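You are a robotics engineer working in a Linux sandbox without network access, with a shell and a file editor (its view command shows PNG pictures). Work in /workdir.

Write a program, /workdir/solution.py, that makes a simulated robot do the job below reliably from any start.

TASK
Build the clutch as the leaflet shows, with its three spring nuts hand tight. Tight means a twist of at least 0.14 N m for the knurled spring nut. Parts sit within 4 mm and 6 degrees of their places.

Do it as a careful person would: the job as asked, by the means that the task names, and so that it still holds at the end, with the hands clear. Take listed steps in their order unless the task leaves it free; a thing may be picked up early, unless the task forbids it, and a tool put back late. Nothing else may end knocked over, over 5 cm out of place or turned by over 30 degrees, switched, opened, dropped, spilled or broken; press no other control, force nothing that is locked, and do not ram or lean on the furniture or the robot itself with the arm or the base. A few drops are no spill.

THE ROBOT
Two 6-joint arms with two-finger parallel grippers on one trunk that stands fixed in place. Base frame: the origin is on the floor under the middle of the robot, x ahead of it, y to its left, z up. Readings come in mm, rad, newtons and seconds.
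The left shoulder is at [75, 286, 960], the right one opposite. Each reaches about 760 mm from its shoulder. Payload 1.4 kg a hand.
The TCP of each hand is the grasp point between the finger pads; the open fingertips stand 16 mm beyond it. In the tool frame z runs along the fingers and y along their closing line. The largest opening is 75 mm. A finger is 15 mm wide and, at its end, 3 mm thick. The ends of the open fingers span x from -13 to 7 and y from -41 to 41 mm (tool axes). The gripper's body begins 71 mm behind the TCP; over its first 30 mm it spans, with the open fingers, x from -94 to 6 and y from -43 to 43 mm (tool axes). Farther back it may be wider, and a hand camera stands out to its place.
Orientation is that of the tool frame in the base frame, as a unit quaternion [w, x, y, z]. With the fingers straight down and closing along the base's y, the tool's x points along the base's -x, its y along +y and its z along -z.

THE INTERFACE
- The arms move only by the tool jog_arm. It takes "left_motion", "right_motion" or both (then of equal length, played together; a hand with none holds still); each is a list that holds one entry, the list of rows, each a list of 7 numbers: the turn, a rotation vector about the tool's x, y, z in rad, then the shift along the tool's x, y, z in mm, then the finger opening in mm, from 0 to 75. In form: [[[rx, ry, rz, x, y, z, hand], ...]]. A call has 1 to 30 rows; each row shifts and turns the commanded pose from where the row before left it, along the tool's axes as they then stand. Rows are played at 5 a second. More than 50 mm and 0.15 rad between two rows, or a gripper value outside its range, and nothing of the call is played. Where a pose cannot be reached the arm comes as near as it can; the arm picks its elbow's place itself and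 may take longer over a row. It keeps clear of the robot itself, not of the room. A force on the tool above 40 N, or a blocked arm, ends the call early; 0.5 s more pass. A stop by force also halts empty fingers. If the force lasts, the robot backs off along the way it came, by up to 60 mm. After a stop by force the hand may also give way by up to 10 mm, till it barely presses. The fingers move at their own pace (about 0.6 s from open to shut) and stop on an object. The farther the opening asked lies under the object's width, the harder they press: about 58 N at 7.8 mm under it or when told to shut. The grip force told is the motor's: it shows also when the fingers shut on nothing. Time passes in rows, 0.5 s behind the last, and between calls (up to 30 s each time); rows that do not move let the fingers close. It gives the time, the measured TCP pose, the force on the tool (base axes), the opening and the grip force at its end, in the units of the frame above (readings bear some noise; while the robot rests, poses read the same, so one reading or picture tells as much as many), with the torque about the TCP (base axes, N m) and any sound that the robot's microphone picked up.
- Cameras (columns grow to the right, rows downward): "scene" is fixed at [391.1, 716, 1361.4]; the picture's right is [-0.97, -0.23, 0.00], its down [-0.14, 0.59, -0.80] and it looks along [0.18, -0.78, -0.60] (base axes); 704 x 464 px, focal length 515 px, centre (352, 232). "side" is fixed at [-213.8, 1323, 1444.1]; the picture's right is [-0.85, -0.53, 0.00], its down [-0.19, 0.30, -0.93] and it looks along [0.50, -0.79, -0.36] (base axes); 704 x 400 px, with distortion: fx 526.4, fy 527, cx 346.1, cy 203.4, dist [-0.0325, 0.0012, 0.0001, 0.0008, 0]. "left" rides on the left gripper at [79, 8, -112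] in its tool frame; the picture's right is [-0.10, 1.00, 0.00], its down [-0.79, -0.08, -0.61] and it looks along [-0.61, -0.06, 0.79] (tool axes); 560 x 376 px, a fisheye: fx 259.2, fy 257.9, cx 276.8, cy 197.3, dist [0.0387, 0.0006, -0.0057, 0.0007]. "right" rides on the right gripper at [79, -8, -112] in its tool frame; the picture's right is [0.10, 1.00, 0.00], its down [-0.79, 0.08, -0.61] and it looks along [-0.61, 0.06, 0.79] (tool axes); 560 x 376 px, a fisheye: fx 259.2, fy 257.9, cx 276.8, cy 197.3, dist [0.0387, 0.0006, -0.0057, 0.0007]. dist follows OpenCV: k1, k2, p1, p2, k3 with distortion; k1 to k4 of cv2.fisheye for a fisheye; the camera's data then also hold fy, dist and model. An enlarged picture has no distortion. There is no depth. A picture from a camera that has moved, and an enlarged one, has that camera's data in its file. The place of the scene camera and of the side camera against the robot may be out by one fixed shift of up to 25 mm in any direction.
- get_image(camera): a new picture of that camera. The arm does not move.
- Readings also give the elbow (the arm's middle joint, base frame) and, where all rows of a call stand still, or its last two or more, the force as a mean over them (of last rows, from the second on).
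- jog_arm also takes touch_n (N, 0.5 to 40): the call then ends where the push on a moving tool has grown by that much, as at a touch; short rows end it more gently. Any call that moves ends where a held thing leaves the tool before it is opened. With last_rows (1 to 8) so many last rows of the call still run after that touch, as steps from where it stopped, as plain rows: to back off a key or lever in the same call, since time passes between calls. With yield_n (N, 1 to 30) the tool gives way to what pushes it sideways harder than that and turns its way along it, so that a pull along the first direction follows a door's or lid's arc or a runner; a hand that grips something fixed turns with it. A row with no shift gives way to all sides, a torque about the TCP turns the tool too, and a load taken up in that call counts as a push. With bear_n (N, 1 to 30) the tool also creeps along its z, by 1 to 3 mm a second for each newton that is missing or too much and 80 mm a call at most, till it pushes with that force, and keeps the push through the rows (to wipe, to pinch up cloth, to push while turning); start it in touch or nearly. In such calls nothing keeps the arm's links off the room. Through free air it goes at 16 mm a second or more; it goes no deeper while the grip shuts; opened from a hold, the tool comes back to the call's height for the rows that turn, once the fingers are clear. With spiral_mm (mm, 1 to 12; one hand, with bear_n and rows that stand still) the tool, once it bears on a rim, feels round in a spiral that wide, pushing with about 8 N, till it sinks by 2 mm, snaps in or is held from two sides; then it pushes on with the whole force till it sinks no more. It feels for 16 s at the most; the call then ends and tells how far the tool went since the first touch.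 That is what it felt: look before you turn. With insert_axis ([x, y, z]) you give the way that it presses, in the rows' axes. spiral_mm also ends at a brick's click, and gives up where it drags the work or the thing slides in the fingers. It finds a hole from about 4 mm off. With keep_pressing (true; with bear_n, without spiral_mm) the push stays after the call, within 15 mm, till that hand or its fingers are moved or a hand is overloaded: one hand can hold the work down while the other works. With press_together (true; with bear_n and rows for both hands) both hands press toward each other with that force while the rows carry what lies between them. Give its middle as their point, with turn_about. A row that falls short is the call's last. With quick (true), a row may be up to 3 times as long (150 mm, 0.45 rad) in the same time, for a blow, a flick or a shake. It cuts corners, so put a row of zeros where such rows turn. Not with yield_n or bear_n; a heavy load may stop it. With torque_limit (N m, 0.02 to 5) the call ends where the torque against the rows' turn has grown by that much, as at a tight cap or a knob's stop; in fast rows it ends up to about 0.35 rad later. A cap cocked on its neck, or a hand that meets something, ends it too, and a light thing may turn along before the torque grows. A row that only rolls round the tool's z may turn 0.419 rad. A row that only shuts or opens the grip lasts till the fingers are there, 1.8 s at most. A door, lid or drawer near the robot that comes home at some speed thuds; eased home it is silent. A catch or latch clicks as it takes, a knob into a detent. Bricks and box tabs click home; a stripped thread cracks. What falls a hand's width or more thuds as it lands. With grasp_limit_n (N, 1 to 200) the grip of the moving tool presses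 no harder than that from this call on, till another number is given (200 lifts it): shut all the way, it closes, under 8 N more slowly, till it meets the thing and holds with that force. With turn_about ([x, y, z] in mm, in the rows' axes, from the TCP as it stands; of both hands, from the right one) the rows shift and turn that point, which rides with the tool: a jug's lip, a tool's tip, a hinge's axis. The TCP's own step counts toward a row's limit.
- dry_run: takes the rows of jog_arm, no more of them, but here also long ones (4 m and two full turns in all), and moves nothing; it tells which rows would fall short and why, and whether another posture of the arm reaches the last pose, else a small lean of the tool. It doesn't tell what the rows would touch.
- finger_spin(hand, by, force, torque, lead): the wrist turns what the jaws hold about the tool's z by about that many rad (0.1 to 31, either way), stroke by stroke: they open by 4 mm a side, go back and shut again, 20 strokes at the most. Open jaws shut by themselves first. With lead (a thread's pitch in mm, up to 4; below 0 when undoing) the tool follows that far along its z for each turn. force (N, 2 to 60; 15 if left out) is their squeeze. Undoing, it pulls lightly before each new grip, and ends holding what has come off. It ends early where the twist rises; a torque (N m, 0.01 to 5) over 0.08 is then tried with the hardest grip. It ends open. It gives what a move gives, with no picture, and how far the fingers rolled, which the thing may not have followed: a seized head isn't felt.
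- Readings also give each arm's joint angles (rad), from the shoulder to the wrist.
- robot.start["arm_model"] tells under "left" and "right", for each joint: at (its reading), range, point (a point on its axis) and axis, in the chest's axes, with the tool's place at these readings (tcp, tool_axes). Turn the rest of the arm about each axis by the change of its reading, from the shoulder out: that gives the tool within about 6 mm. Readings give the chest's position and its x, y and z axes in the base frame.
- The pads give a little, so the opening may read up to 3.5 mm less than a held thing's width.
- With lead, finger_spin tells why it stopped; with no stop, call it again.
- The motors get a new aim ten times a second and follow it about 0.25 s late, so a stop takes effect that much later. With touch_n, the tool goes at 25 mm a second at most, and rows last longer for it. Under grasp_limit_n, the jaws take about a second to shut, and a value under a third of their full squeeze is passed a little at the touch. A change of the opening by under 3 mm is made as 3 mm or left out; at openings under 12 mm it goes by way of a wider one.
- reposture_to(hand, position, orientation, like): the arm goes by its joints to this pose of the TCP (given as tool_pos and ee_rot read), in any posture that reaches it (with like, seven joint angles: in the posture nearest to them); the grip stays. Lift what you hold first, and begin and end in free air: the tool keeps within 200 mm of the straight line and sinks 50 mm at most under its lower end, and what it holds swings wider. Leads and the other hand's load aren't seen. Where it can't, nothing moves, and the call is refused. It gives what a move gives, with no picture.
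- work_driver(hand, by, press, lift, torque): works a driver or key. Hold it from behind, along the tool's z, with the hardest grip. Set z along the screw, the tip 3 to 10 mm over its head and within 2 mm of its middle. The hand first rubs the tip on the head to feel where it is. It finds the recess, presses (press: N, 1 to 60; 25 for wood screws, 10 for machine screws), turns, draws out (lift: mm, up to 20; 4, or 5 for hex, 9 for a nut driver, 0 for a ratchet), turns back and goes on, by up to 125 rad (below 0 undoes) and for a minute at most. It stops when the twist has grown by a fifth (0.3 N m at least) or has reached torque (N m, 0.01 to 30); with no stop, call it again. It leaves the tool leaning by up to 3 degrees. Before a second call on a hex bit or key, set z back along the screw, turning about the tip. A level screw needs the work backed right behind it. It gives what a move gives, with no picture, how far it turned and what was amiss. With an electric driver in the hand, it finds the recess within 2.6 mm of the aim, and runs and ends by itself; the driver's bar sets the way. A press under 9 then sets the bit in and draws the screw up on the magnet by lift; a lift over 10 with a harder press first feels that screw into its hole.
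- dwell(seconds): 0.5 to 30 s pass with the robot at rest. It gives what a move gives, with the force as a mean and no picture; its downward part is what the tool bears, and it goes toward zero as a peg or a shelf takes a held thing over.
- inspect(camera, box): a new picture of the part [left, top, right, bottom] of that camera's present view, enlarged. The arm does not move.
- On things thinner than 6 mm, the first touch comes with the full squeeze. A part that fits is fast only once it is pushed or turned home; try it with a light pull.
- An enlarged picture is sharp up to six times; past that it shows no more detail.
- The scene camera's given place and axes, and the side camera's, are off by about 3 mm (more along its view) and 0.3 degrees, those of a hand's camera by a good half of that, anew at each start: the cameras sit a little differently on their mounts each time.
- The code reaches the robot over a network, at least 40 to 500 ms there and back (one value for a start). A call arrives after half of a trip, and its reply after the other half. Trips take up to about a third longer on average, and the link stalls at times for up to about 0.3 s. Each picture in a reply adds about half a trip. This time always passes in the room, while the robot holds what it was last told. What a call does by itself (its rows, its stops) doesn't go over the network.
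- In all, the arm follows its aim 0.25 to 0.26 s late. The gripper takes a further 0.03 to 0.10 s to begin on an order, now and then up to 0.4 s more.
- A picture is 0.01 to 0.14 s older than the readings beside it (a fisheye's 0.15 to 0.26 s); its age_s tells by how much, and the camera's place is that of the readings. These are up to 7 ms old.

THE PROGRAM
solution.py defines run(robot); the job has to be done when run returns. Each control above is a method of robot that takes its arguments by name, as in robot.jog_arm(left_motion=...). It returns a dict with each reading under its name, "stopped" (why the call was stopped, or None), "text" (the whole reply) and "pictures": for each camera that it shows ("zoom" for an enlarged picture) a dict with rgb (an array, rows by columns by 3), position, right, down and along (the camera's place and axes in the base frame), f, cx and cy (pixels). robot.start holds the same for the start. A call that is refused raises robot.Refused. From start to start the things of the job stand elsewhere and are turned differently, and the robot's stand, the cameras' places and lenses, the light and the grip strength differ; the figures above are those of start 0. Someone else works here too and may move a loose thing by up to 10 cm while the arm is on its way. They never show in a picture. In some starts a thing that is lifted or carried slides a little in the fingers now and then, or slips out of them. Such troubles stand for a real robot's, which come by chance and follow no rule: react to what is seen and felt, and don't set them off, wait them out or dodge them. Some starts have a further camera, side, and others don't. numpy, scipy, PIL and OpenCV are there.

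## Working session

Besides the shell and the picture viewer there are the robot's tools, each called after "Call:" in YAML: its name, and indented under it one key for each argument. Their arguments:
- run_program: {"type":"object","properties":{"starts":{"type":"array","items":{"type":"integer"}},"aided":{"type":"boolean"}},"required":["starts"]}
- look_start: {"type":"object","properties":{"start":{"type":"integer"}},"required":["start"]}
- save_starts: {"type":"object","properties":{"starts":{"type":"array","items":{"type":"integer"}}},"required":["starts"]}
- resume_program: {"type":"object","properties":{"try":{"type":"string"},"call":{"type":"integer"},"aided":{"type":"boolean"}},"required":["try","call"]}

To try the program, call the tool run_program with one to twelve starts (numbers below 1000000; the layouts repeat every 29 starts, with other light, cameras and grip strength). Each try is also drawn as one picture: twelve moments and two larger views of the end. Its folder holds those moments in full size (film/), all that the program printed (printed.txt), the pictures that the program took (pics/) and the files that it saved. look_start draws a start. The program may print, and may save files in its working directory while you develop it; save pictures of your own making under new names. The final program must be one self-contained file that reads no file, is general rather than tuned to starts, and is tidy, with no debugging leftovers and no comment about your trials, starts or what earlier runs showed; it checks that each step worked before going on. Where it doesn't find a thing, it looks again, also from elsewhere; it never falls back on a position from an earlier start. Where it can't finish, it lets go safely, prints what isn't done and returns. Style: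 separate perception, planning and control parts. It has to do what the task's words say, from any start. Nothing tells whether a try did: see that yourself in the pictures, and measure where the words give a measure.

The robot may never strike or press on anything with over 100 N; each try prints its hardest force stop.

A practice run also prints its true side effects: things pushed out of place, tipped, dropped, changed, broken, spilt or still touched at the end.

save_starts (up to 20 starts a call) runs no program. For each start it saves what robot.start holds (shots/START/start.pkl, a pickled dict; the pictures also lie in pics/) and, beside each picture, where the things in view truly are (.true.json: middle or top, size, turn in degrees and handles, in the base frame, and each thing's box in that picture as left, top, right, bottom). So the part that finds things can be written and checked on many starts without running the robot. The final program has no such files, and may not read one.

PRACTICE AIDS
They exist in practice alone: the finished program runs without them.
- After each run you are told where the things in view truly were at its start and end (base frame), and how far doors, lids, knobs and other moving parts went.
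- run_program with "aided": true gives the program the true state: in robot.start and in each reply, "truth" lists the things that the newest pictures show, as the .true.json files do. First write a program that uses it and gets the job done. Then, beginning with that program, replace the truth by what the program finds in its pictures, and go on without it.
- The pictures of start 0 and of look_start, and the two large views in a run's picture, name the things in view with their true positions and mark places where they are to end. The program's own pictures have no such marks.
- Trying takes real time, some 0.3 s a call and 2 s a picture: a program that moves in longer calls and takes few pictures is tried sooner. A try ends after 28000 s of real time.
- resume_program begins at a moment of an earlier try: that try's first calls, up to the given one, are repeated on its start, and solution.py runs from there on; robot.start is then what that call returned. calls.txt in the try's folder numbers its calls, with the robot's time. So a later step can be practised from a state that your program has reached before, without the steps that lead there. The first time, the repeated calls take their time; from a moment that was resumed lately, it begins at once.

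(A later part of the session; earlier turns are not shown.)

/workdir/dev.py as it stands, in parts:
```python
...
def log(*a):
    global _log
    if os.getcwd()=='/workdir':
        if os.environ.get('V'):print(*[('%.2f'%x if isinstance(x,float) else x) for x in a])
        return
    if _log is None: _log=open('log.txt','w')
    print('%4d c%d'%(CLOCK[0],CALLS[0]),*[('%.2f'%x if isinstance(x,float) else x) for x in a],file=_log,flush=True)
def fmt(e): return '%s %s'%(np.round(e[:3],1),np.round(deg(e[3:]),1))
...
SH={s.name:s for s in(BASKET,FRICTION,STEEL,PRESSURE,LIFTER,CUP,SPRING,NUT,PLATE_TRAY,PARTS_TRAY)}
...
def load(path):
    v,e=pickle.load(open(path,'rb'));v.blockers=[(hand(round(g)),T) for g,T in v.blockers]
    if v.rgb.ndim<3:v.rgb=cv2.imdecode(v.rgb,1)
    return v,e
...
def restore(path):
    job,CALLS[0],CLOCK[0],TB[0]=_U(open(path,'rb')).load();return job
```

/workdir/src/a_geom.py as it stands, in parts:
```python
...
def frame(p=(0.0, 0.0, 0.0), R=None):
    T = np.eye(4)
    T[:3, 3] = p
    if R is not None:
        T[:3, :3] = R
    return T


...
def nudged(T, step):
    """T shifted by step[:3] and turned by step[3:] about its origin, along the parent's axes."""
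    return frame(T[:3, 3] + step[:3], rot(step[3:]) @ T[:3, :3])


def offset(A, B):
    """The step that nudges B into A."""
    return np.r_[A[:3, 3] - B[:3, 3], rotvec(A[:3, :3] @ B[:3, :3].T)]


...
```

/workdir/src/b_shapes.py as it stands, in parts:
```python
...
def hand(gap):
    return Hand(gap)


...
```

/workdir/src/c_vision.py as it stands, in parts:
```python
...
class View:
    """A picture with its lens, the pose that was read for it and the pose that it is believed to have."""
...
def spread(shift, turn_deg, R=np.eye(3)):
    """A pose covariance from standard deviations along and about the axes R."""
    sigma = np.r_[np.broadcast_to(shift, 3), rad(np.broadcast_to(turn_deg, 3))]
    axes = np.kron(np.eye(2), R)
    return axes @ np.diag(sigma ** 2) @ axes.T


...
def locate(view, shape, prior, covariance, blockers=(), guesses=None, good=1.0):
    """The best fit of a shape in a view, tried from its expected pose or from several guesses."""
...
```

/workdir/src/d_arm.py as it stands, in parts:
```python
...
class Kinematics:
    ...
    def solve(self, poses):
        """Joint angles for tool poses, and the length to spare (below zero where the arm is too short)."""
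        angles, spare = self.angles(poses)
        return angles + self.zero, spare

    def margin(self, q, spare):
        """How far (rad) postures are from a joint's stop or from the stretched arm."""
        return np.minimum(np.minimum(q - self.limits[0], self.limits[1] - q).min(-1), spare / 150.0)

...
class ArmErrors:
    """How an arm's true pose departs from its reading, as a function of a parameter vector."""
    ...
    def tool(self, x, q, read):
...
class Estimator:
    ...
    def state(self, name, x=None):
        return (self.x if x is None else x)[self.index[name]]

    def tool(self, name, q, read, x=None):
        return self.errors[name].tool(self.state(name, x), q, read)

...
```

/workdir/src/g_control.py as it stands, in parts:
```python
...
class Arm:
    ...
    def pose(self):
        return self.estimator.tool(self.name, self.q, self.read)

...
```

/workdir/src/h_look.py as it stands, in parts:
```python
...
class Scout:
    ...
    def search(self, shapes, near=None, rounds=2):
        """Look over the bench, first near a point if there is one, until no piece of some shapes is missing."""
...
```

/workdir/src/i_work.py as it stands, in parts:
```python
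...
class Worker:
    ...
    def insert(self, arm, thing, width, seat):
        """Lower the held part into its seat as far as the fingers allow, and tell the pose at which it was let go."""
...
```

View /workdir/tmp/a.png

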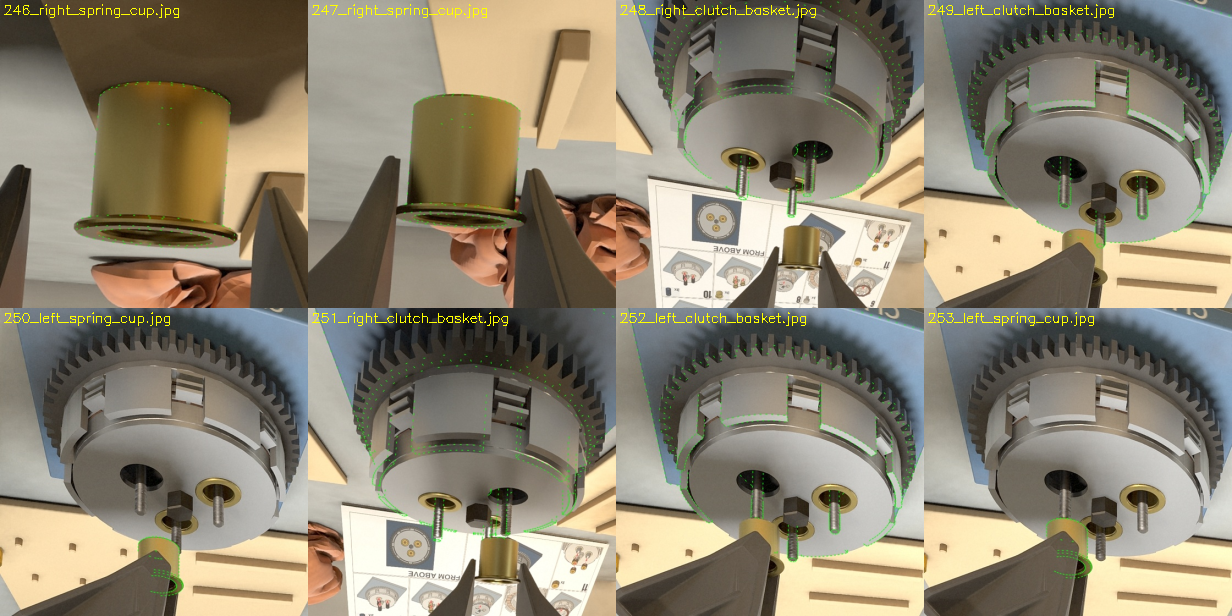

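```bash
cd /workdir && cat src/d_arm.py; sed -n '/^Fit = \|^class Fit/,$p' src/c_vision.py
```

```text
from c_vision import *


# ======================================================================================
# ARM MODEL: kinematics, and a filter that learns how the readings err
# ======================================================================================
MOVING_JOINTS = [0, 1, 3, 4, 5, 6]


class Kinematics:
    def __init__(self, model, chest):
        self.home = np.array(model["at"])[MOVING_JOINTS]
        self.limits = np.array(model["range"])[MOVING_JOINTS].T
        self.points = apply(chest, np.array(model["point"])[MOVING_JOINTS])
        self.axes = unit(np.array(model["axis"])[MOVING_JOINTS]) @ chest[:3, :3].T
        self.tool = chest @ frame(model["tcp"], Rotation.from_matrix(np.array(model["tool_axes"]).T).as_matrix())
        self.base = self.points[0]
        mirrored = np.sign(self.axes[0, 2])
        self.signs = np.array([mirrored, 1, 1, 1, mirrored, mirrored])
        outward, roll_axis = np.cross(self.axes[1], UP), mirrored * self.axes[5]
        wrist = self.points[5] + roll_axis * ((self.points[4] - self.points[5]) @ roll_axis)
        self.wrist, self.roll_axis = apply(inv(self.tool), wrist), roll_axis @ self.tool[:3, :3]
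        self.shoulder = np.array([(self.points[1] - self.base) @ outward, self.points[1][2]])
        self.links = [norm(b - a) for a, b in zip(self.points[1:4], [*self.points[2:4], wrist])]
        self.zero = self.home - self.angles(self.tool)[0]

    def chain(self, q):
        """The tool's pose with each joint's axis and a point on it."""
        R, t = np.eye(3), np.zeros(3)
        axes, points = np.empty((6, 3)), np.empty((6, 3))
        for i in range(6):
            axes[i], points[i] = R @ self.axes[i], R @ self.points[i] + t
            R = R @ rot(self.axes[i] * (q[i] - self.home[i]))
            t = points[i] - R @ self.points[i]
        return frame(t, R) @ self.tool, axes, points

    def forward(self, q):
        return self.chain(q)[0]

    def jacobian(self, q):
        T, axes, points = self.chain(q)
        return T, np.vstack([np.cross(axes, T[:3, 3] - points).T, axes.T])

    def angles(self, poses):
        """The angles between the links for tool poses, and the length that the arm has to spare."""
        R = poses[..., :3, :3]
        wrist, roll_axis = R @ self.wrist + poses[..., :3, 3], R @ self.roll_axis
        away = wrist - self.base
        azimuth = np.arctan2(away[..., 1], away[..., 0])
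        outward = np.stack([np.cos(azimuth), np.sin(azimuth), 0 * azimuth], -1)
        side = np.cross(UP, outward)
        lean = np.arctan2(-(roll_axis * outward).sum(-1), -roll_axis[..., 2]) + np.pi
        upper, fore, last = self.links
        r = np.hypot(away[..., 0], away[..., 1]) - self.shoulder[0] - last * np.sin(lean)
        z = wrist[..., 2] - self.shoulder[1] - last * np.cos(lean)
        span = np.hypot(r, z)
        bend = np.arccos(np.clip((span ** 2 - upper ** 2 - fore ** 2) / (2 * upper * fore), -1, 1))
        rise = np.arctan2(r, z) - np.arctan2(fore * np.sin(bend), upper + fore * np.cos(bend))
        yaw_axis = unit(np.cross(side, roll_axis))
        roll = np.arctan2((np.cross(yaw_axis, R[..., 0]) * roll_axis).sum(-1), (yaw_axis * R[..., 0]).sum(-1))
        yaw = -np.arcsin(np.clip((roll_axis * side).sum(-1), -1, 1))
        angles = np.stack([azimuth, rise, bend, wrap(lean - rise - bend), yaw, roll], -1)
        return angles * self.signs, upper + fore - span

    def solve(self, poses):
        """Joint angles for tool poses, and the length to spare (below zero where the arm is too short)."""
        angles, spare = self.angles(poses)
        return angles + self.zero, spare

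    def margin(self, q, spare):
        """How far (rad) postures are from a joint's stop or from the stretched arm."""
        return np.minimum(np.minimum(q - self.limits[0], self.limits[1] - q).min(-1), spare / 150.0)

    def skeleton(self, q):
        """Points along the links and the gripper."""
        T, _, points = self.chain(q)
        path = [*points[1:4], *apply(T, [self.wrist, (-44, 0, -80), (0, 0, 0), (0, 0, -110), (85, 0, -115)])]
        return np.vstack([np.linspace(a, b, 5) for a, b in zip(path, path[1:])])


class ArmErrors:
    """How an arm's true pose departs from its reading, as a function of a parameter vector."""

    JOINT, SAG, GAIN, PLAY, BASE, TOOL, MOUNT, LOCAL = (slice(6 * i, 6 * i + 6) for i in range(8))
    SIGMA = np.r_[rad([0.7, 0.8, 1.0, 3.5, 2.5, 3.0]), rad([0.01, 0.6, 0.6, 1.5, 1.0, 0.01]), rad([0.4] * 6),
                  rad([0.1, 0.01, 0.01, 0.02, 0.08, 0.1]), [9, 7, 6], rad([0.4] * 3), [2.5] * 3, rad([0.2, 0.2, 0.5]),
                  [2.2] * 3, rad([0.15] * 3), [0.6] * 3, rad([0.12] * 3)]
    TYPICAL = np.array([0.5, 0.6, 1.3, 0.7, 1.57, 0.0])
    TYPICAL_LOAD = np.array([0.0, -1.8, -1.1, -0.3, 0.0, 0.0])

    def __init__(self, kinematics):
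        self.kinematics = kinematics
        self.posture = None

    def slack(self, x, q):
        """Roughly, the true joint angles less their readings."""
        return x[self.JOINT] + x[self.GAIN] * (q - self.TYPICAL) + x[self.SAG] * self.TYPICAL_LOAD

    def tool(self, x, q, read):
        if self.posture is None or (self.posture[0] != q).any():
            nominal, J = self.kinematics.jacobian(q)
            weight_arm = nominal[:3, :3] @ [-44.0, 0.0, -120.0]
            self.posture = q.copy(), inv(nominal), (J[2] + weight_arm[1] * J[3] - weight_arm[0] * J[4]) / 300.0
        _, back, load = self.posture
        bent = q + x[self.JOINT] + x[self.PLAY] + x[self.SAG] * load + x[self.GAIN] * (q - self.TYPICAL)
        T = self.kinematics.forward(bent) @ back @ read @ nudged(np.eye(4), x[self.TOOL])
        T = shifted(turned(T, x[self.BASE][3:], self.kinematics.base), x[self.BASE][:3])
        return nudged(T, x[self.LOCAL])


class Estimator:
    """A Kalman filter over the errors of the arms and cameras, and the poses of the fixtures and of one part."""

    FIXED_SIGMA = np.r_[[14.0] * 3, rad([0.35] * 3)]
    THINGS = (BASKET.name, PLATE_TRAY.name, PARTS_TRAY.name, "part")

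    def __init__(self, kinematics):
        self.errors = {name: ArmErrors(k) for name, k in kinematics.items()}
        sigmas = {"left": ArmErrors.SIGMA, "right": ArmErrors.SIGMA, "scene": self.FIXED_SIGMA,
                  "side": self.FIXED_SIGMA, **{thing: np.ones(6) for thing in self.THINGS}}
        ends = np.cumsum([len(s) for s in sigmas.values()])
        self.index = {name: np.arange(end - len(s), end) for (name, s), end in zip(sigmas.items(), ends)}
        self.x = np.zeros(ends[-1])
        self.P = np.diag(np.concatenate(list(sigmas.values())) ** 2)
        self.reference = {thing: np.eye(4) for thing in self.THINGS}
        self.holder = None

    def state(self, name, x=None):
        return (self.x if x is None else x)[self.index[name]]

    def tool(self, name, q, read, x=None):
        return self.errors[name].tool(self.state(name, x), q, read)

    def mount(self, name, nominal, x=None):
        return nudged(nominal, self.state(name, x)[ArmErrors.MOUNT])

    def camera(self, view, x=None):
        if view.camera in self.errors:
            return self.tool(view.camera, view.q, view.read_tool, x) @ self.mount(view.camera, view.mount, x)
        return nudged(view.read_pose, self.state(view.camera, x))

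    def local(self, thing, x=None):
        """A thing's pose in the room or, for a held part, in the tool's frame."""
        return nudged(self.reference[thing], self.state(thing, x))

    def pose(self, thing, x=None):
        if thing == "part" and self.holder:
            return self.tool(self.holder.name, self.holder.q, self.holder.read, x) @ self.local(thing, x)
        return self.local(thing, x)

    def sources(self, thing):
        return {thing, self.holder.name} if thing == "part" and self.holder else {thing}

    def jacobian(self, function, names):
        """How a pose that depends on the named groups of states moves and turns with them."""
        H, here = np.zeros((6, len(self.x))), function(self.x)
        for i in np.concatenate([self.index[name] for name in names]):
            x = self.x.copy()
            x[i] += 1e-5
            H[:, i] = small_offset(function(x), here) * 1e5
        return H

    def sighting(self, view, expected, names):
        """How the pose at which a thing shows in a view changes with the states."""
        held_still = self.camera(view)
        return self.jacobian(lambda x: held_still @ inv(self.camera(view, x)) @ expected(x), {view.camera, *names})

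    def doubt(self, view, thing):
        """The covariance of the pose at which a tracked thing, or a thing at a given pose, will show in a view."""
        if isinstance(thing, str):
            H = self.sighting(view, lambda x: self.pose(thing, x), self.sources(thing))
        else:
            H = self.sighting(view, lambda x: thing, ())
        return H @ self.P @ H.T

    def track(self, thing, pose, covariance):
        index = self.index[thing]
        self.reference[thing], self.x[index] = pose, 0.0
        self.P[index] = self.P[:, index] = 0.0
        self.loosen(thing, covariance)
        if thing == "part":
            self.holder = None

    def loosen(self, thing, covariance):
        self.P[np.ix_(self.index[thing], self.index[thing])] += covariance

    def hand_over(self, arm):
        """From now on the part rides with an arm, or (None) stays where it is."""
        index, names = self.index["part"], self.sources("part") | ({arm.name} if arm else set())

        def anew(x):
            pose = self.pose("part", x)
            return inv(self.tool(arm.name, arm.q, arm.read, x)) @ pose if arm else pose
        F = np.eye(len(self.x))
        F[index] = self.jacobian(anew, names)
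        self.reference["part"], self.holder = anew(self.x), arm
        self.x[index] = 0.0
        self.P = F @ self.P @ F.T

    def travelled(self, name, distance, joint_travel):
        """An arm's local error fades as it moves, and the play in a joint shifts as that joint turns."""
        for group, kept in ((ArmErrors.LOCAL, np.full(6, np.exp(-distance / 150.0))),
                            (ArmErrors.PLAY, np.exp(-np.abs(joint_travel) / rad(0.25)))):
            index = self.index[name][group]
            self.x[index] *= kept
            self.P[index] *= kept[:, None]
            self.P[:, index] *= kept
            self.P[index, index] += (1 - kept ** 2) * ArmErrors.SIGMA[group] ** 2

    def absorb(self, view, fit, expected, names, slack, gate=np.inf):
        """Learn from a fit that should have had the expected pose, unless it is too far off; view and fit follow."""
        spread_of_fit = np.linalg.inv(fit.information + np.diag([1e-3] * 3 + [3.0] * 3))
        relative = inv(view.pose) @ fit.pose
        pull = np.clip(spread_of_fit @ fit.pull, *np.outer([-1, 1], [5, 5, 5, 0.1, 0.1, 0.1]))
        start = self.x.copy()
        for _ in range(2):
            H = self.sighting(view, expected, names)
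            innovation = offset(self.camera(view) @ relative, expected(self.x)) + pull + H @ (self.x - start)
            weight = np.linalg.inv(H @ self.P @ H.T + spread_of_fit + slack)
            self.last_surprise = innovation @ weight @ innovation  # DEV
            if innovation @ weight @ innovation > gate:
                self.x = start
                return False
            gain = self.P @ H.T @ weight
            self.x = start + gain @ innovation
            if np.abs(innovation[:3]).max() < 3 and np.abs(innovation[3:]).max() < 0.015:
                break
        self.P = self.P - gain @ H @ self.P
        self.P = (self.P + self.P.T) / 2
        view.pose = self.camera(view)
        fit.pose = view.pose @ relative
        return True

    def see(self, view, thing, shape, fit, gate=np.inf):
        """Learn from a fit of a tracked thing. A small thing tells little about its distance and its lean."""
        sight = fit.pose[:3, 3] - view.eye
        blur = max(0.08, 0.35 / view.scale_at(fit.pose[:3, 3])) / min(shape.radius, 70.0)
        slack = spread(0.1, deg(blur))
        slack[:3, :3] += max(blur, 0.02 * (shape.radius < 30)) ** 2 * np.outer(sight, sight)
        if shape is SPRING:
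            slack += spread([0, 0, 1.5], [0, 0, 20], fit.pose[:3, :3])
        if not shape.period:
            self.reference[thing] = self.reference[thing] @ frame(R=rot_z(yaw_of(inv(self.pose(thing)) @ fit.pose)))
        return self.absorb(view, fit, lambda x: self.pose(thing, x), self.sources(thing), slack, gate)

    def see_fingers(self, view, fit):
        self.absorb(view, fit, lambda x: self.tool(view.camera, view.q, view.read_tool, x), (), spread(0.1, 0.1))
class Fit:
    """A fitted pose, the share of its edges that were found, their count and the information that they give."""

    def __init__(self, pose, quality=0.0, count=0, information=np.zeros((6, 6)), surprise=0.0, pull=np.zeros(6)):
        self.pose, self.quality, self.count = pose, quality, count
        self.information, self.surprise, self.pull = information, surprise, pull

    @property
    def score(self):
        return self.quality - 0.002 * self.surprise


def spread(shift, turn_deg, R=np.eye(3)):
    """A pose covariance from standard deviations along and about the axes R."""
    sigma = np.r_[np.broadcast_to(shift, 3), rad(np.broadcast_to(turn_deg, 3))]
    axes = np.kron(np.eye(2), R)
    return axes @ np.diag(sigma ** 2) @ axes.T


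def lever(arm):
    """Maps a small motion about one point to the same motion about that point plus arm."""
    L = np.eye(6)
    L[:3, 3:] = -skew(arm)
    return L


def slide(view, shape, pose, reach_mm, blockers=()):
    """The pose shifted across the line of sight to where the shape's main edges match best, and how well."""
    points, tangents = view.outline(shape, pose, blockers, coarse_only=True)
    if len(points) < 12:
        return pose, 0.0
    pixels, n = view.trace(points, tangents, pose)
    scale = view.scale_at(apply(pose, points.mean(0)))
    reach = int(min(reach_mm * scale, 260)) + 1
    cells = pixels.astype(int)
    low, high = cells.min(0), cells.max(0) + 1
    pattern = np.zeros((high[1] - low[1], high[0] - low[0], 2), np.float32)
    np.add.at(pattern, tuple((cells - low).T[::-1]), np.c_[n[:, 0] ** 2 - n[:, 1] ** 2, 2 * n[:, 0] * n[:, 1]])
    field = cv2.copyMakeBorder(view.orientations(3.0), *[reach] * 4, cv2.BORDER_CONSTANT)
    match = cv2.matchTemplate(field[low[1]:high[1] + 2 * reach, low[0]:high[0] + 2 * reach], pattern, cv2.TM_CCORR)
    move = np.array(cv2.minMaxLoc(match)[3]) - reach
    return shifted(pose, view.pose[:3, :2] @ move / scale), float(match.max()) / len(points)


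WIDE = ((20, 2.5, 8.0), (10, 1.5, 4.0), (6, 1.2, 2.2), (4, 1.2, 1.3))
NARROW = WIDE[1:]


def refine(views, shape, pose, prior, covariance, blockers=(), stages=NARROW):
    """Robust least squares on the distances from the shape's edges to the edges in one or more views."""
    stiffness = np.linalg.inv(covariance)
    for stage, (reach, blur, sigma) in enumerate(stages):
        if stage in (0, len(stages) - 1):
            outlines = [view.outline(shape, pose, blockers) for view in views]
        rows, offsets, strengths = [], [], []
        for view, (points, tangents) in zip(views, outlines):
            if len(points):
                pixels, normals = view.trace(points, tangents, pose)
                world = apply(pose, points)
                slope = np.stack([((view.project(world + 0.01 * e) - pixels) * normals).sum(1) for e in np.eye(3)], 1)
                rows.append(100 * np.c_[slope, np.cross(world - pose[:3, 3], slope)])
                found = view.edge_candidates(pixels, normals, reach, blur)
                offsets.append(found[0])
                strengths.append(found[1])
        if sum(map(len, rows)) < 15:
            return Fit(pose)
        J, offsets, strengths = np.vstack(rows), np.vstack(offsets), np.vstack(strengths)
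        step, to_prior = np.zeros(6), offset(prior, pose)
        for _ in range(10):
            miss = offsets - (J @ step)[:, None]
            pull = strengths * np.exp(-0.5 * (miss / sigma) ** 2)
            total = pull.sum(1)
            weight = total / (total + 0.15)
            information = (J.T * weight) @ J / (3 * sigma ** 2)
            gradient = J.T @ ((pull * miss).sum(1) / (total + 0.15)) / (3 * sigma ** 2)
            step += np.linalg.solve(information + stiffness, gradient + stiffness @ (to_prior - step))
        pose = nudged(pose, step)
    away = offset(pose, prior)
    return Fit(pose, float(weight.mean()), len(weight), information, float(away @ stiffness @ away), stiffness @ away)


def locate(view, shape, prior, covariance, blockers=(), guesses=None, good=1.0):
    """The best fit of a shape in a view, tried from its expected pose or from several guesses."""
    reach = 3 * np.sqrt(np.linalg.eigvalsh(covariance[:3, :3])[-1])
    best = Fit(prior)
    for guess in guesses or [prior]:
        starts = [guess]
        slid = slide(view, shape, guess, reach, blockers)[0]
        if norm(slid[:3, 3] - guess[:3, 3]) * view.scale_at(guess[:3, 3]) > 3:
            starts.insert(0, slid)
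        for start, stages in itertools.product(starts, (NARROW, WIDE)):
            fit = refine([view], shape, start, prior, covariance, blockers, stages)
            if fit.score > best.score:
                best = fit
            if best.score > good:
                break
        if best.score > good:
            break
    return polish(view, shape, best, prior, covariance, blockers)


def polish(view, shape, fit, prior, covariance, blockers):
    """The best of a fit and its lookalikes."""
    if not fit.count:
        return fit
    end_on = shape is SPRING and SPRING.end_on(apply(inv(fit.pose), view.eye))
    starts = [fit.pose] + ([] if end_on else shape.lookalikes(fit.pose))
    return max((refine([view], shape, start, prior, covariance, blockers, NARROW[1:]) for start in starts),
               key=lambda other: other.score)


def scan(view, shape, centre, half, yaws, count=3):
    """The level poses around a centre at which a shape's main edges match best, the best first."""
    scale = view.scale_at(centre)
    step = max(3.0, 2.5 / scale)
    field = view.orientations(round(0.7 * step * scale))
    shifts = np.stack(np.meshgrid(*(np.arange(-h, h + 1, step) for h in half), [0.0]), -1).reshape(-1, 3)
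    scores = np.zeros((len(yaws), len(shifts)))
    for row, yaw in zip(scores, yaws):
        pose = frame(centre, rot_z(yaw))
        eye = apply(inv(pose), view.eye)
        points, tangents, coarse = shape.edges(eye)
        chosen = np.flatnonzero(coarse & ~shape.hides(points, eye))
        chosen = chosen[np.linspace(0, len(chosen) - 1, 110).astype(int)]
        for first in range(0, len(shifts), 500):
            world = apply(pose, points[chosen]) + shifts[first:first + 500, None]
            pixels = view.project(world)
            u, v = np.moveaxis(unit(view.project(world + tangents[chosen] @ pose[:3, :3].T) - pixels), -1, 0)
            found = sample(field, pixels)
            agreement = found[..., 0] * (v * v - u * u) - found[..., 1] * 2 * u * v
            row[first:first + 500] = (agreement * view.covers(pixels)).mean(1)
    poses = []
    for _ in range(count):
        which, where = np.unravel_index(scores.argmax(), scores.shape)
        poses.append(frame(centre + shifts[where], rot_z(yaws[which])))
        scores[:, np.linalg.norm(shifts - shifts[where], axis=1) < 50.0] = -1
    return poses


def ribs_offset(view, pose):
    """How far the middle of a nut's ribs lies above the nut's own middle; the plain collar is at its underside."""
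    eye = apply(inv(pose), view.eye)
    if np.hypot(*eye[:2]) < 0.6 * norm(eye):
        return 0.0
    around = np.arctan2(eye[1], eye[0]) + rad(np.arange(-52.5, 52.5, 1.5))
    heights = np.linspace(-1.0, NUT.height + 1.0, 61)
    points = apply(pose, np.array([[polar(9.2, a, z) for a in around] for z in heights]))
    usable = ~view.hidden(points[::10].reshape(-1, 3)).reshape(-1, len(around)).any(0)
    if usable.sum() < 25:
        return 0.0
    shade = np.log(sample(view.rgb[..., 1].astype(np.float32), view.project(points[:, usable])) + 10)
    waves = (shade - cv2.blur(shade, (11, 1))) @ (np.exp(24j * around[usable]) * np.hanning(usable.sum()))
    typical = waves[15:46].mean()
    ribbed = np.clip(2 * (waves / typical).real - 0.5, 0, 1)
    return float(ribbed @ heights / ribbed.sum() - NUT.height / 2)
```

```bash
cd /workdir && cat > tmp/sur.py <<'E'
import glob,re,sys,numpy as np
for d in sorted(glob.glob(f'/workdir/runs/{sys.argv[1]}_*')):
    S={};U={};Q={}
    for l in open(d+'/log.txt'):
        m=re.search(r'#\d+ (left|right) (\w+) q (\S+) (\d+) innov \[(.*?)\] \[(.*?)\](.*)',l)
        if m:
            k=(m.group(1)[0],m.group(2) if m.group(2) in('basket','tray') else 'part')
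            r=m.group(7)
            if 'UNSEEN' in r:U[k]=U.get(k,0)+1;continue
            s=re.search(r'SLIP (\d+)',r) or re.search(r'sur (\d+)',r)
            S.setdefault(k,[]).append(float(s.group(1)));Q.setdefault(k,[]).append(float(m.group(3)))
    print(d[-3:],' | '.join('%s%s %d/%d/%d u%d q%.2f'%(k[0],k[1][0],*np.percentile(S[k],[50,90,100]),U.get(k,0),min(Q[k])) for k in sorted(S)))
E
python3 tmp/sur.py 026; grep "mount\|discover" runs/026_start130/log.txt | cut -c1-150; grep " right \(basket\|tray\)" runs/026_start130/log.txt | cut -c1-120| head -24
```

```text
116 lb 2/4/9 u0 q0.50 | lp 2/12/159 u0 q0.58 | lt 1/1/3 u0 q0.71 | rb 1/3/5 u0 q0.56 | rp 5/14/74 u0 q0.55 | rt 1/2/3 u0 q0.66
120 lb 1/2/3 u0 q0.63 | lp 1/3/12 u0 q0.68 | lt 2/2/3 u0 q0.72 | rb 2/7/15 u0 q0.70 | rp 1/8/58 u0 q0.69 | rt 2/6/7 u0 q0.63
121 lb 1/2/4 u0 q0.50 | lp 1/3/61 u0 q0.58 | lt 1/1/2 u0 q0.69 | rb 1/2/7 u0 q0.50 | rp 1/3/26 u0 q0.55 | rt 2/3/5 u0 q0.66
122 lb 1/2/4 u0 q0.46 | lp 1/3/76 u0 q0.58 | lt 1/1/2 u0 q0.71 | rb 1/3/14 u0 q0.47 | rp 1/5/29 u0 q0.53 | rt 4/10/22 u0 q0.66
125 lb 2/4/11 u0 q0.46 | lp 1/5/19 u0 q0.52 | lt 1/2/4 u0 q0.70 | rb 1/3/10 u0 q0.45 | rp 1/4/17 u2 q0.54 | rt 2/4/6 u0 q0.63
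126 lb 1/2/4 u0 q0.45 | lp 1/4/65 u0 q0.65 | lt 2/4/6 u0 q0.70 | rb 2/3/9 u0 q0.47 | rp 1/4/25 u1 q0.53 | rt 2/4/9 u0 q0.69
127 lb 1/3/5 u0 q0.48 | lp 1/4/193 u0 q0.65 | lt 1/2/3 u0 q0.70 | rb 1/3/13 u0 q0.49 | rp 1/3/283 u7 q0.46 | rt 2/3/3 u0 q0.54
130 lb 1/2/9 u0 q0.47 | lp 1/20/46 u1 q0.48 | lt 1/2/2 u0 q0.71 | rb 7/31/72 u33 q0.45 | rp 2/10/156 u0 q0.57 | rt 7/39/61 u3 q0.45
133 lb 1/2/18 u1 q0.59 | lp 1/3/172 u0 q0.65 | lt 2/2/3 u0 q0.71 | rb 1/3/6 u0 q0.48 | rp 1/3/216 u1 q0.57 | rt 2/2/5 u0 q0.61
135 lb 1/2/5 u0 q0.49 | lp 1/3/478 u0 q0.60 | lt 1/2/3 u0 q0.71 | rb 1/2/4 u0 q0.48 | rp 1/3/262 u1 q0.50 | rt 1/4/8 u0 q0.67
140 lb 1/3/5 u0 q0.46 | lp 1/3/27 u0 q0.53 | lt 1/2/2 u0 q0.70 | rb 1/3/5 u0 q0.48 | rp 0/3/22 u0 q0.55 | rt 2/3/4 u0 q0.61
141 lb 2/3/5 u0 q0.64 | lp 1/7/690 u0 q0.65 | lt 1/2/4 u0 q0.72 | rb 1/3/6 u0 q0.63 | rp 5/14/32 u0 q0.64 | rt 2/4/7 u0 q0.68
   0 c0 mount left 0.85 [ 0.9 -0.8  1.7] [ 0.  0. -0.]
   0 c1 mount left 0.83 [ 1.  -0.8  1.1] [ 0.1 -0.  -0.1]
   0 c1 mount right 0.83 [-1.5 -2.4  2.7] [0. 0. 0.]
   0 c2 mount right 0.83 [-1.4 -2.5  2.3] [ 0.1  0.  -0. ]
   0 c4 #1 discover scene clutch basket q 0.61 916 [543.6 120.3 735.8] tilt 0.1 yaw -176.3
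  20 c13 #5 discover left plate tray q 0.71 584 [542.3 372.  739.9] tilt 0.5 yaw -0.0
  52 c29 #16 discover right parts tray q 0.70 270 [ 566.3 -148.8  739.3] tilt 0.6 yaw 7.0
2156 c1546 !! jog_arm stopped in row 21 (left hand): the torque grew by the amount asked; the commanded pose is now the measured one
2164 c1552 !! jog_arm stopped in row 3 (left hand): the torque grew by the amount asked; the commanded pose is now the measured one
2492 c1691 !! jog_arm stopped in row 25 (left hand): the torque grew by the amount asked; the commanded pose is now the measured one
2501 c1698 !! jog_arm stopped in row 4 (left hand): the torque grew by the amount asked; the commanded pose is now the measured one
2815 c1818 !! jog_arm stopped in row 27 (left hand): the torque grew by the amount asked; the commanded pose is now the measured one
2825 c1824 !! jog_arm stopped in row 9 (left hand): the torque grew by the amount asked; the commanded pose is now the measured one
  40 c23 #13 right basket q 0.68 1041 innov [40.  49.3 50.4] [ 6.4 -8.8 -2.3] sur 13
  42 c25 #14 right basket q 0.73 980 innov [ 6.2 -2.2 -0.9] [ 0.1 -0.3 -0.1] sur 8
  46 c27 #15 right basket q 0.71 928 innov [-14.6  -0.7   5.5] [ 0.3 -0.4 -0.4] sur 61
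  52 c30 #17 right tray q 0.71 269 innov [ 0.1  0.  -0.6] [ 0.  -0.2 -0. ] sur 1
  63 c40 #26 right basket q 0.72 1021 innov [18.8 -2.1  1.2] [ 0.4 -0.2  0.5] sur 53
  63 c41 #27 right tray q 0.71 205 innov [-6.4  0.9 -1.1] [0.1 0.  0.2] sur 14
  77 c52 #37 right tray q 0.69 248 innov [1.5 3.8 1.9] [ 0.3 -0.1  0.2] sur 7
  86 c60 #44 right tray q 0.47 237 innov [ 5.6  1.3 -1.7] [ 0.  -0.1  0.2] sur 42
 141 c91 #58 right basket q 0.66 827 innov [2.9 5.8 5.9] [ 0.5 -0.5  0.3] sur 42
 152 c101 #62 right basket q 0.71 672 innov [ 0.1  0.2 -0.1] [-0.1 -0.1  0. ] sur 2
 164 c110 #66 right basket q 0.28 974 innov [-6.8  8.1 -1.8] [0.2 0.4 0.6] UNSEEN
 205 c134 #76 right basket q 0.69 817 innov [-5.2  4.7  3.6] [ 0.4 -0.1  0.1] sur 29
 215 c144 #80 right basket q 0.70 685 innov [-0.2  0.2  0.4] [-0.  -0.1 -0.1] sur 4
 228 c153 #84 right basket q 0.29 944 innov [-7.3  6.4 -4. ] [0.  0.6 0.4] UNSEEN
 263 c175 #94 right basket q 0.70 749 innov [-4.3  2.7 -0.1] [0.2 0.5 0.3] sur 9
 276 c188 #98 right basket q 0.67 506 innov [-0.2  0.1  0.1] [-0.  -0.   0.1] sur 2
 285 c196 #102 right basket q 0.71 953 innov [-0.2  0.1 -0.2] [-0.  0.  0.] sur 2
 314 c216 #113 right basket q 0.70 783 innov [-0.  0. -0.] [-0.  0.  0.] sur 0
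 323 c224 #117 right basket q 0.68 587 innov [ 0.   0.1 -0. ] [-0.  0.  0.] sur 0
 335 c236 #125 right basket q 0.72 934 innov [-0.   0.1 -0.1] [-0.  0.  0.] sur 0
 339 c239 #128 right tray q 0.68 190 innov [-2.1 -0.2 -2. ] [ 0.1  0.3 -0.1] sur 10
 365 c258 #136 right basket q 0.72 756 innov [ 5.7  1.3 -0.7] [ 0.  -0.  -0.1] sur 33
 375 c267 #140 right basket q 0.68 639 innov [ 2.9 -0.8  0.1] [-0.1 -0.  -0.2] sur 9
 385 c277 #144 right basket q 0.68 641 innov [ 1.2  0.3 -0.5] [-0.1 -0.  -0. ] sur 4
```

```bash
cd /workdir && cat > tmp/batch130.py <<'E'
import sys,glob;sys.path.insert(0,'/workdir');sys.path.insert(0,'/workdir/src')
import dev,pickle
from j_job import *
from scipy.optimize import least_squares
st=sys.argv[1];D=f'/workdir/runs/026_start{st}'
job=dev.restore(D+'/cp/15.pkl');E=job.rig.estimator
try:obs=pickle.load(open(f'/workdir/tmp/obs{st}.pkl','rb'))
except:
    obs=[]
    for f in sorted(glob.glob(D+'/views/*wide.pkl')+glob.glob(D+'/views/seated*.pkl')):
        v,e=dev.load(f)
        if v.camera!='right':continue
        sol=[(dev.SH[s],p) for s,p in e['solids']]
        for S,p in sol[:3]:
            if (S is BASKET)!=('seated' in f) or S is PLATE_TRAY:continue
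            fit=locate(v,S,p,spread(8,1.5),[x for x in sol if x[0] is not S],good=.62)
            if fit.quality>.58 and fit.count>150:obs.append((f.split('/')[-1],S.name,v.q,v.read_tool,v.mount,inv(v.pose)@fit.pose,fit.information,v.pose))
    pickle.dump(obs,open(f'/workdir/tmp/obs{st}.pkl','wb'))
err=E.errors['right'];S=ArmErrors.SIGMA
free=np.r_[0:18,24:42]
def res(p,show=False):
    x=np.zeros(48);x[free]=p[:len(free)]*S[free];tr=nudged(E.pose(PARTS_TRAY.name),np.r_[p[-3:-1]*5,0,0,0,p[-1]*.02])
    r=[p]
    for f,n,q,read,mount,rel,info,vp in obs:
        cam=err.tool(x,q,read)@nudged(mount,x[ArmErrors.MOUNT])
        d=offset(cam@rel,tr if 'tray' in n else E.pose(n))
        C=np.linalg.inv(info+np.diag([1e-3]*3+[3.]*3))+spread(1.0,.15)
        r.append(np.linalg.cholesky(np.linalg.inv(C)).T@d)
        if show:print(f[:14],dev.fmt(d),np.round(deg(q)),'%.0f'%(r[-1]@r[-1]))
    if show:
        for k in('JOINT','SAG','GAIN'):print(k,deg(x[getattr(ArmErrors,k)]),deg(E.state('right')[getattr(ArmErrors,k)]))
        for k in('BASE','TOOL','MOUNT'):print(k,dev.fmt(x[getattr(ArmErrors,k)]),dev.fmt(E.state('right')[getattr(ArmErrors,k)]))
    return np.concatenate(r)
s=least_squares(res,np.r_[E.state('right')[free]/S[free],0,0,0]);print(len(obs),2*s.cost,s.x@s.x);res(s.x,True)
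E
python3 tmp/batch130.py 130 | tail -45
```

```text
16 97.95468430847181 25.6503833943355
030_wide.pkl [-0.4 -1.8 -1.5] [-0.  -0.1 -0.2] [10. 42. 50. 77. 61. 91.] 6
041_wide.pkl [-0.3  1.1 -0.1] [ 0.4 -0.2  0.1] [13. 40. 71. 63. 68. 84.] 2
052_wide.pkl [ 0.  -1.   1.6] [0.8 0.  0. ] [-11.  41.  68.  68.  70.  71.] 5
1035_wide.pkl [-0.6  0.6  0.2] [-0.1 -0.1 -0. ] [10. 38. 71. 60. 93.  4.] 1
1094_wide.pkl [-0.5  0.4  0.2] [-0.3 -0.3  0. ] [10. 38. 71. 60. 93.  4.] 1
1562_wide.pkl [ 4.7 -2.5 -1.6] [ 0.4  0.2 -0.2] [14. 50. 51. 68. 93. -5.] 33
239_wide.pkl [-1.1  1.3  0.7] [ 0.3 -0.1  0. ] [ 28.  41.  62.  51.  85. -22.] 5
344_wide.pkl [ 2.6 -1.3 -1.6] [ 0.   0.3 -0. ] [ 23.  53.  49.  68. 117. -83.] 11
618_wide.pkl [-0.5  0.4  0.3] [-0.1 -0.1 -0. ] [10. 38. 71. 59. 92.  4.] 1
672_wide.pkl [-0.7  0.8  0.8] [-0.1 -0.4  0.1] [10. 38. 71. 60. 92.  4.] 2
719_wide.pkl [-0.4  0.3  0.3] [-0.1 -0.2 -0. ] [10. 38. 72. 59. 92.  4.] 1
768_wide.pkl [-0.8  0.9 -0.2] [-0.1 -0.1  0.1] [10. 38. 71. 60. 92.  4.] 2
820_wide.pkl [-0.3  0.4  0.2] [-0.3 -0.3  0. ] [10. 39. 70. 60. 92.  4.] 1
875_wide.pkl [-0.1 -0.5  0.7] [-0.2 -0.2 -0.1] [10. 38. 70. 60. 92.  4.] 1
926_wide.pkl [-0.5  0.6  0.2] [-0.1 -0.2  0.1] [10. 38. 70. 60. 93.  4.] 1
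979_wide.pkl [-0.3  0.4  0.2] [-0.2 -0.3  0. ] [10. 38. 70. 60. 93.  4.] 1
JOINT [-0.36  0.42 -1.02 10.81 -2.5  -2.06] [-0.52 -1.63 -2.7  13.11 -2.71 -1.9 ]
SAG [-0.   -0.39  0.16 -0.22 -0.12  0.  ] [ 0.   -1.99  0.57  0.52 -1.12  0.  ]
GAIN [-0.2  -0.2  -0.81  0.6  -0.11 -0.1 ] [-0.88 -1.37 -0.14 -0.33 -0.88 -0.  ]
BASE [13.8 -2.6 -3.3] [-0.   0.  -0.1] [16.7 -6.4 -5.3] [-0.4  0.  -0.2]
TOOL [-1.8 -1.   1. ] [ 0.1  0.  -0. ] [-2.3  1.5  6. ] [-0.  -0.2 -0.3]
MOUNT [-1.4 -0.8  0.8] [0.1 0.  0. ] [-1.3 -2.6  2.6] [ 0.  -0.1 -0.1]
```

```bash
cd /workdir && ls runs/026_start130/pics | sed -n 20,26p; ls runs/026_start130/pics | wc -l; cat runs/026_start130/pics/$(ls runs/026_start130/pics | grep json | sed -n 14p) | tr -d ' \n' | cut -c1-600; echo; sed -n '1,/^class Fit/p' src/c_vision.py
```

```text
011_zoom.png
013_zoom.json
013_zoom.png
016_zoom.json
016_zoom.png
017_zoom.json
017_zoom.png
1152
{"position":[390.4,378.6,1127.7],"right":[0.998,-0.0632,0.01],"down":[-0.0636,-0.9653,0.2531],"along":[-0.0064,-0.2533,-0.9674],"f":863.3,"cx":-345.2,"cy":789.6,"age_s":0.244}

from b_shapes import *


# ======================================================================================
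# PERCEPTION 1: cameras, and fitting a model's edges to a picture
# ======================================================================================
def sample(image, pixels):
    """Bilinear values of an image at an array of pixel coordinates."""
    grid = (pixels.reshape(pixels.shape[0], -1, 2) - 0.5).astype(np.float32)
    values = cv2.remap(image, grid, None, cv2.INTER_LINEAR, borderMode=cv2.BORDER_REPLICATE)
    return values.reshape(pixels.shape[:-1] + image.shape[2:])


class View:
    """A picture with its lens, the pose that was read for it and the pose that it is believed to have."""

    def __init__(self, camera, picture):
        self.camera = camera
        self.rgb = picture["rgb"]
        self.size = np.array(self.rgb.shape[1::-1])
        axes = np.array([picture["right"], picture["down"], picture["along"]]).T
        self.read_pose = frame(picture["position"], Rotation.from_matrix(axes).as_matrix())
        self.pose = self.read_pose
        self.focal = np.array([picture["f"], picture.get("fy", picture["f"])])
        self.centre = np.array([picture["cx"], picture["cy"]])
        self.model, self.dist = picture.get("model"), picture.get("dist")
        self.blockers = []
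        self.cache = {}

    @property
    def eye(self):
        return self.pose[:3, 3]

    def project(self, points, pose=None):
        q = apply(inv(self.pose if pose is None else pose), points)
        if self.model == "fisheye":
            r = np.maximum(np.hypot(q[..., 0], q[..., 1]), 1e-9)
            t = np.arctan2(r, q[..., 2])
            xy = q[..., :2] * (t * np.polyval(np.r_[self.dist[3::-1], 1], t * t) / r)[..., None]
        else:
            xy = q[..., :2] / np.maximum(q[..., 2:], 1e-3)
            if self.model:
                r2 = np.minimum((xy * xy).sum(-1, keepdims=True), 4.0)
                xy = xy * (1 + r2 * (self.dist[0] + r2 * self.dist[1]))
        return xy * self.focal + self.centre

    def ground(self, pixel, height):
        """The point at a height (or at each of some heights) that shows at a pixel of an enlarged picture."""
        ray = self.pose[:3, :3] @ np.r_[(pixel - self.centre) / self.focal, 1.0]
        return self.eye + np.multiply.outer((height - self.eye[2]) / min(ray[2], -0.05), ray)

    def covers(self, pixels, border=3):
        return ((pixels > border) & (pixels < self.size - border)).all(-1)

    def scale_at(self, point):
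        """Pixels per mm at a point."""
        return self.focal[0] / max(float((point - self.eye) @ self.pose[:3, 2]), 20.0)

    def gradients(self, blur):
        if blur not in self.cache:
            image = np.log(cv2.GaussianBlur(self.rgb.astype(np.float32), (0, 0), blur) + 25)
            self.cache[blur] = [cv2.Sobel(image, cv2.CV_32F, *order, scale=blur / 8) for order in ((1, 0), (0, 1))]
        return self.cache[blur]

    def orientations(self, spread):
        """Edge directions as doubled-angle vectors, evened out for contrast and then spread."""
        key = ("orientations", spread)
        if key not in self.cache:
            gx, gy = self.gradients(1.5)
            xx, yy, xy = (gx * gx).sum(2), (gy * gy).sum(2), (gx * gy).sum(2)
            level = cv2.GaussianBlur(np.sqrt(xx + yy), (0, 0), 4.5) + 0.015
            field = np.dstack([xx - yy, 2 * xy]) / (xx + yy + level ** 2)[..., None]
            self.cache[key] = cv2.GaussianBlur(field, (0, 0), spread)
        return self.cache[key]

    def hidden(self, points, blockers=()):
        out = np.zeros(len(points), bool)
        for shape, pose in (*self.blockers, *blockers):
            back = inv(pose)
            out[~out] = shape.hides(apply(back, points[~out]), apply(back, self.eye))
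        return out

    def shows(self, points, share=1.0):
        """Whether that share of some points is in the picture and not behind a hand."""
        return np.mean(self.covers(self.project(points)) & ~self.hidden(points)) >= share

    def outline(self, shape, pose, blockers=(), coarse_only=False):
        """The visible edge points of a shape with their tangents, in the shape's frame."""
        points, tangents, coarse = shape.edges(apply(inv(pose), self.eye))
        world = apply(pose, points)
        across = np.linalg.norm(np.cross(tangents @ pose[:3, :3].T, unit(world - self.eye)), axis=1)
        seen = self.covers(self.project(world)) & (across > 0.25) & (coarse | (not coarse_only))
        seen[seen] = ~self.hidden(world[seen], [(shape, pose), *blockers])
        return points[seen], tangents[seen]

    def trace(self, points, tangents, pose):
        """Pixels and image normals of edge points."""
        pixels = self.project(apply(pose, points))
        along = unit(self.project(apply(pose, points + 0.1 * tangents)) - pixels)
        return pixels, np.c_[-along[:, 1], along[:, 0]]

    def edge_candidates(self, pixels, normals, reach, blur):
        """For each point the offsets and strengths of the four best edges along its normal."""
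        step = max(1.0, 0.7 * blur)
        offsets = np.arange(-int(reach / step) - 1, int(reach / step) + 2) * step
        gx, gy = (sample(g, pixels[:, None] + normals[:, None] * offsets[:, None]) for g in self.gradients(blur))
        across = ((gx * normals[:, :1, None] + gy * normals[:, 1:, None]) ** 2).sum(2)
        agreement = across / ((gx * gx + gy * gy).sum(2) + 1e-9)
        e = np.sqrt(across)
        before, here, after = e[:, :-2], e[:, 1:-1], e[:, 2:]
        strength = ((here > before) & (here >= after)) * here ** 2 / (here ** 2 + 0.025 ** 2) * agreement[:, 1:-1] ** 4
        refined = offsets[1:-1] + step * np.clip(0.5 * (before - after) / np.minimum(before - 2 * here + after, -1e-9),
                                                 -0.5, 0.5)
        best = np.argsort(-strength, 1)[:, :4]
        return np.take_along_axis(refined, best, 1), np.take_along_axis(strength, best, 1)


class Fit:
```

```bash
cd /workdir && cat > tmp/batch130b.py <<'E'
import sys,glob,json,re;sys.path.insert(0,'/workdir');sys.path.insert(0,'/workdir/src')
import dev,pickle
from j_job import *
st=sys.argv[1];D=f'/workdir/runs/026_start{st}'
job=dev.restore(D+'/cp/15.pkl');E=job.rig.estimator;arm=job.rig.arms['right'];w=job.world
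B=w.basket;obs=[];last=None
x=np.zeros(48);x[:6]=rad([-0.36,0.42,-1.02,10.81,-2.5,-2.06]);x[24:27]=13.8,-2.6,-3.3;x[30:33]=-1.8,-1,1;x[36:39]=-1.4,-2,2
built=list(w.built);cp=0;aid=0
for l in open(D+'/log.txt'):
    if 'CHECKPOINT' in l:cp=int(l.split()[-1])
    m=re.search(r' c(\d+) #\d+ right basket q',l)
    if not m:continue
    for c in (int(m.group(1)),int(m.group(1))-1):
        try:pic=json.load(open(f'{D}/pics/{c:03d}_zoom.json'))
        except:continue
        read=frame(pic['position'],Rotation.from_matrix(np.array([pic['right'],pic['down'],pic['along']]).T).as_matrix())@inv(arm.mount)
        q,sp=arm.kinematics.solve(read)
        if abs(q[0])<1.0 and arm.kinematics.margin(q,sp)>0 and read[1,3]<B[1,3]+20:break
    else:continue
    if last is not None and abs(q-last).max()<rad(4):continue
    last=q
    pic['rgb']=cv2.imread(f'{D}/pics/{c:03d}_zoom.png')[...,::-1].copy();v=View('right',pic)
    tool=E.errors['right'].tool(x,q,read);v.pose=tool@nudged(arm.mount,x[36:42]);v.blockers=[(hand(40),tool)]
    fit=locate(v,BASKET,B,spread(12,2),[(s,B@p) for s,p in built[:cp]],good=.62)
    print(c,cp,'%.2f'%fit.quality,fit.count,dev.fmt(offset(fit.pose,B)),np.round(deg(q)))
    if fit.quality>.56:obs.append((str(c),BASKET.name,q,read,arm.mount,inv(v.pose)@fit.pose,fit.information,v.pose))
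    if len(obs)>24:break
pickle.dump(pickle.load(open(f'/workdir/tmp/obs{st}.pkl','rb'))[:6]+obs,open(f'/workdir/tmp/obs{st}.pkl','wb'))
E
python3 tmp/batch130b.py 130 | head -5;python3 tmp/batch130.py 130 | tail -40
```

```text
40 0 0.00 0 [0. 0. 0.] [0. 0. 0.] [10. 42. 49. 77. 61. 90.]
276 4 0.58 112 [  0.  -12.4  11. ] [-2.  -2.3 -1.8] [ 21.  49.  70.  24.  61. -45.]
341 5 0.00 0 [0. 0. 0.] [0. 0. 0.] [ 32.  31. 110.  33. 136.  88.]
382 6 0.00 0 [0. 0. 0.] [0. 0. 0.] [ 23.  53.  49.  68. 117. -83.]
400 6 0.00 0 [0. 0. 0.] [0. 0. 0.] [ 13.  49.  79.   4. 115.  26.]
7 87.86733471287025 27.584435344086657
030_wide.pkl [ 0.1 -1.1 -0.7] [-0.5 -0.1 -0.2] [10. 42. 50. 77. 61. 91.] 4
041_wide.pkl [-1.2  1.9  0.4] [-0.1 -0.2  0.1] [13. 40. 71. 63. 68. 84.] 6
052_wide.pkl [ 1.1 -0.5  0.6] [0.4 0.2 0.1] [-11.  41.  68.  68.  70.  71.] 3
1035_wide.pkl [-1.7  1.   0.4] [-0.3  0.   0. ] [10. 38. 71. 60. 93.  4.] 5
1094_wide.pkl [-1.7  0.9  0.3] [-0.5 -0.2  0.1] [10. 38. 71. 60. 93.  4.] 6
1562_wide.pkl [ 3.5 -1.9 -2.5] [ 0.1  0.3 -0.1] [14. 50. 51. 68. 93. -5.] 21
276 [-0.2 -8.5  1.5] [-2.6 -0.8 -1.8] [ 21.  49.  70.  24.  61. -45.] 16
JOINT [ 0.28  0.26 -1.36 10.78 -2.01 -1.27] [-0.52 -1.63 -2.7  13.11 -2.71 -1.9 ]
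SAG [-0.   -1.    0.26 -0.16  0.04  0.  ] [ 0.   -1.99  0.57  0.52 -1.12  0.  ]
GAIN [-0.18  0.22 -0.36  0.38  0.06 -0.15] [-0.88 -1.37 -0.14 -0.33 -0.88 -0.  ]
BASE [21.2 -0.6 -0.6] [-0.1  0.   0.1] [16.7 -6.4 -5.3] [-0.4  0.  -0.2]
TOOL [-0.8 -1.1  0.3] [-0.2  0.   0. ] [-2.3  1.5  6. ] [-0.  -0.2 -0.3]
MOUNT [-0.6 -0.9  0.2] [-0.1 -0.   0. ] [-1.3 -2.6  2.6] [ 0.  -0.1 -0.1]
```

```bash
cd /workdir && ls runs/026_start130/pics | grep json | sed -n 1,24p | tr '\n' ' '; echo; grep -n "inspect\|get_image" runs/026_start130/calls.txt | sed -n 1,24p | awk '{printf "%s ", $1}'; echo; ls runs/026_start130/pics | grep -c json;  grep -c "inspect\|get_image" runs/026_start130/calls.txt; ls runs/026_start130/pics | grep json | sort -n | tail -2
```

```text
000_left.json 000_right.json 000_scene.json 000_side.json 001_zoom.json 002_zoom.json 003_scene.json 004_zoom.json 008_zoom.json 011_zoom.json 013_zoom.json 016_zoom.json 017_zoom.json 018_zoom.json 019_zoom.json 020_zoom.json 021_zoom.json 023_zoom.json 024_zoom.json 028_zoom.json 031_zoom.json 033_zoom.json 036_zoom.json 037_zoom.json 
1:1 2:2 3:3 4:4 7:7 9:9 11:11 13:13 14:14 15:15 16:16 17:17 18:18 19:19 20:20 23:23 25:25 27:27 29:29 30:30 31:31 32:32 33:33 34:34 
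576
572
1887_zoom.json
1888_zoom.json
```

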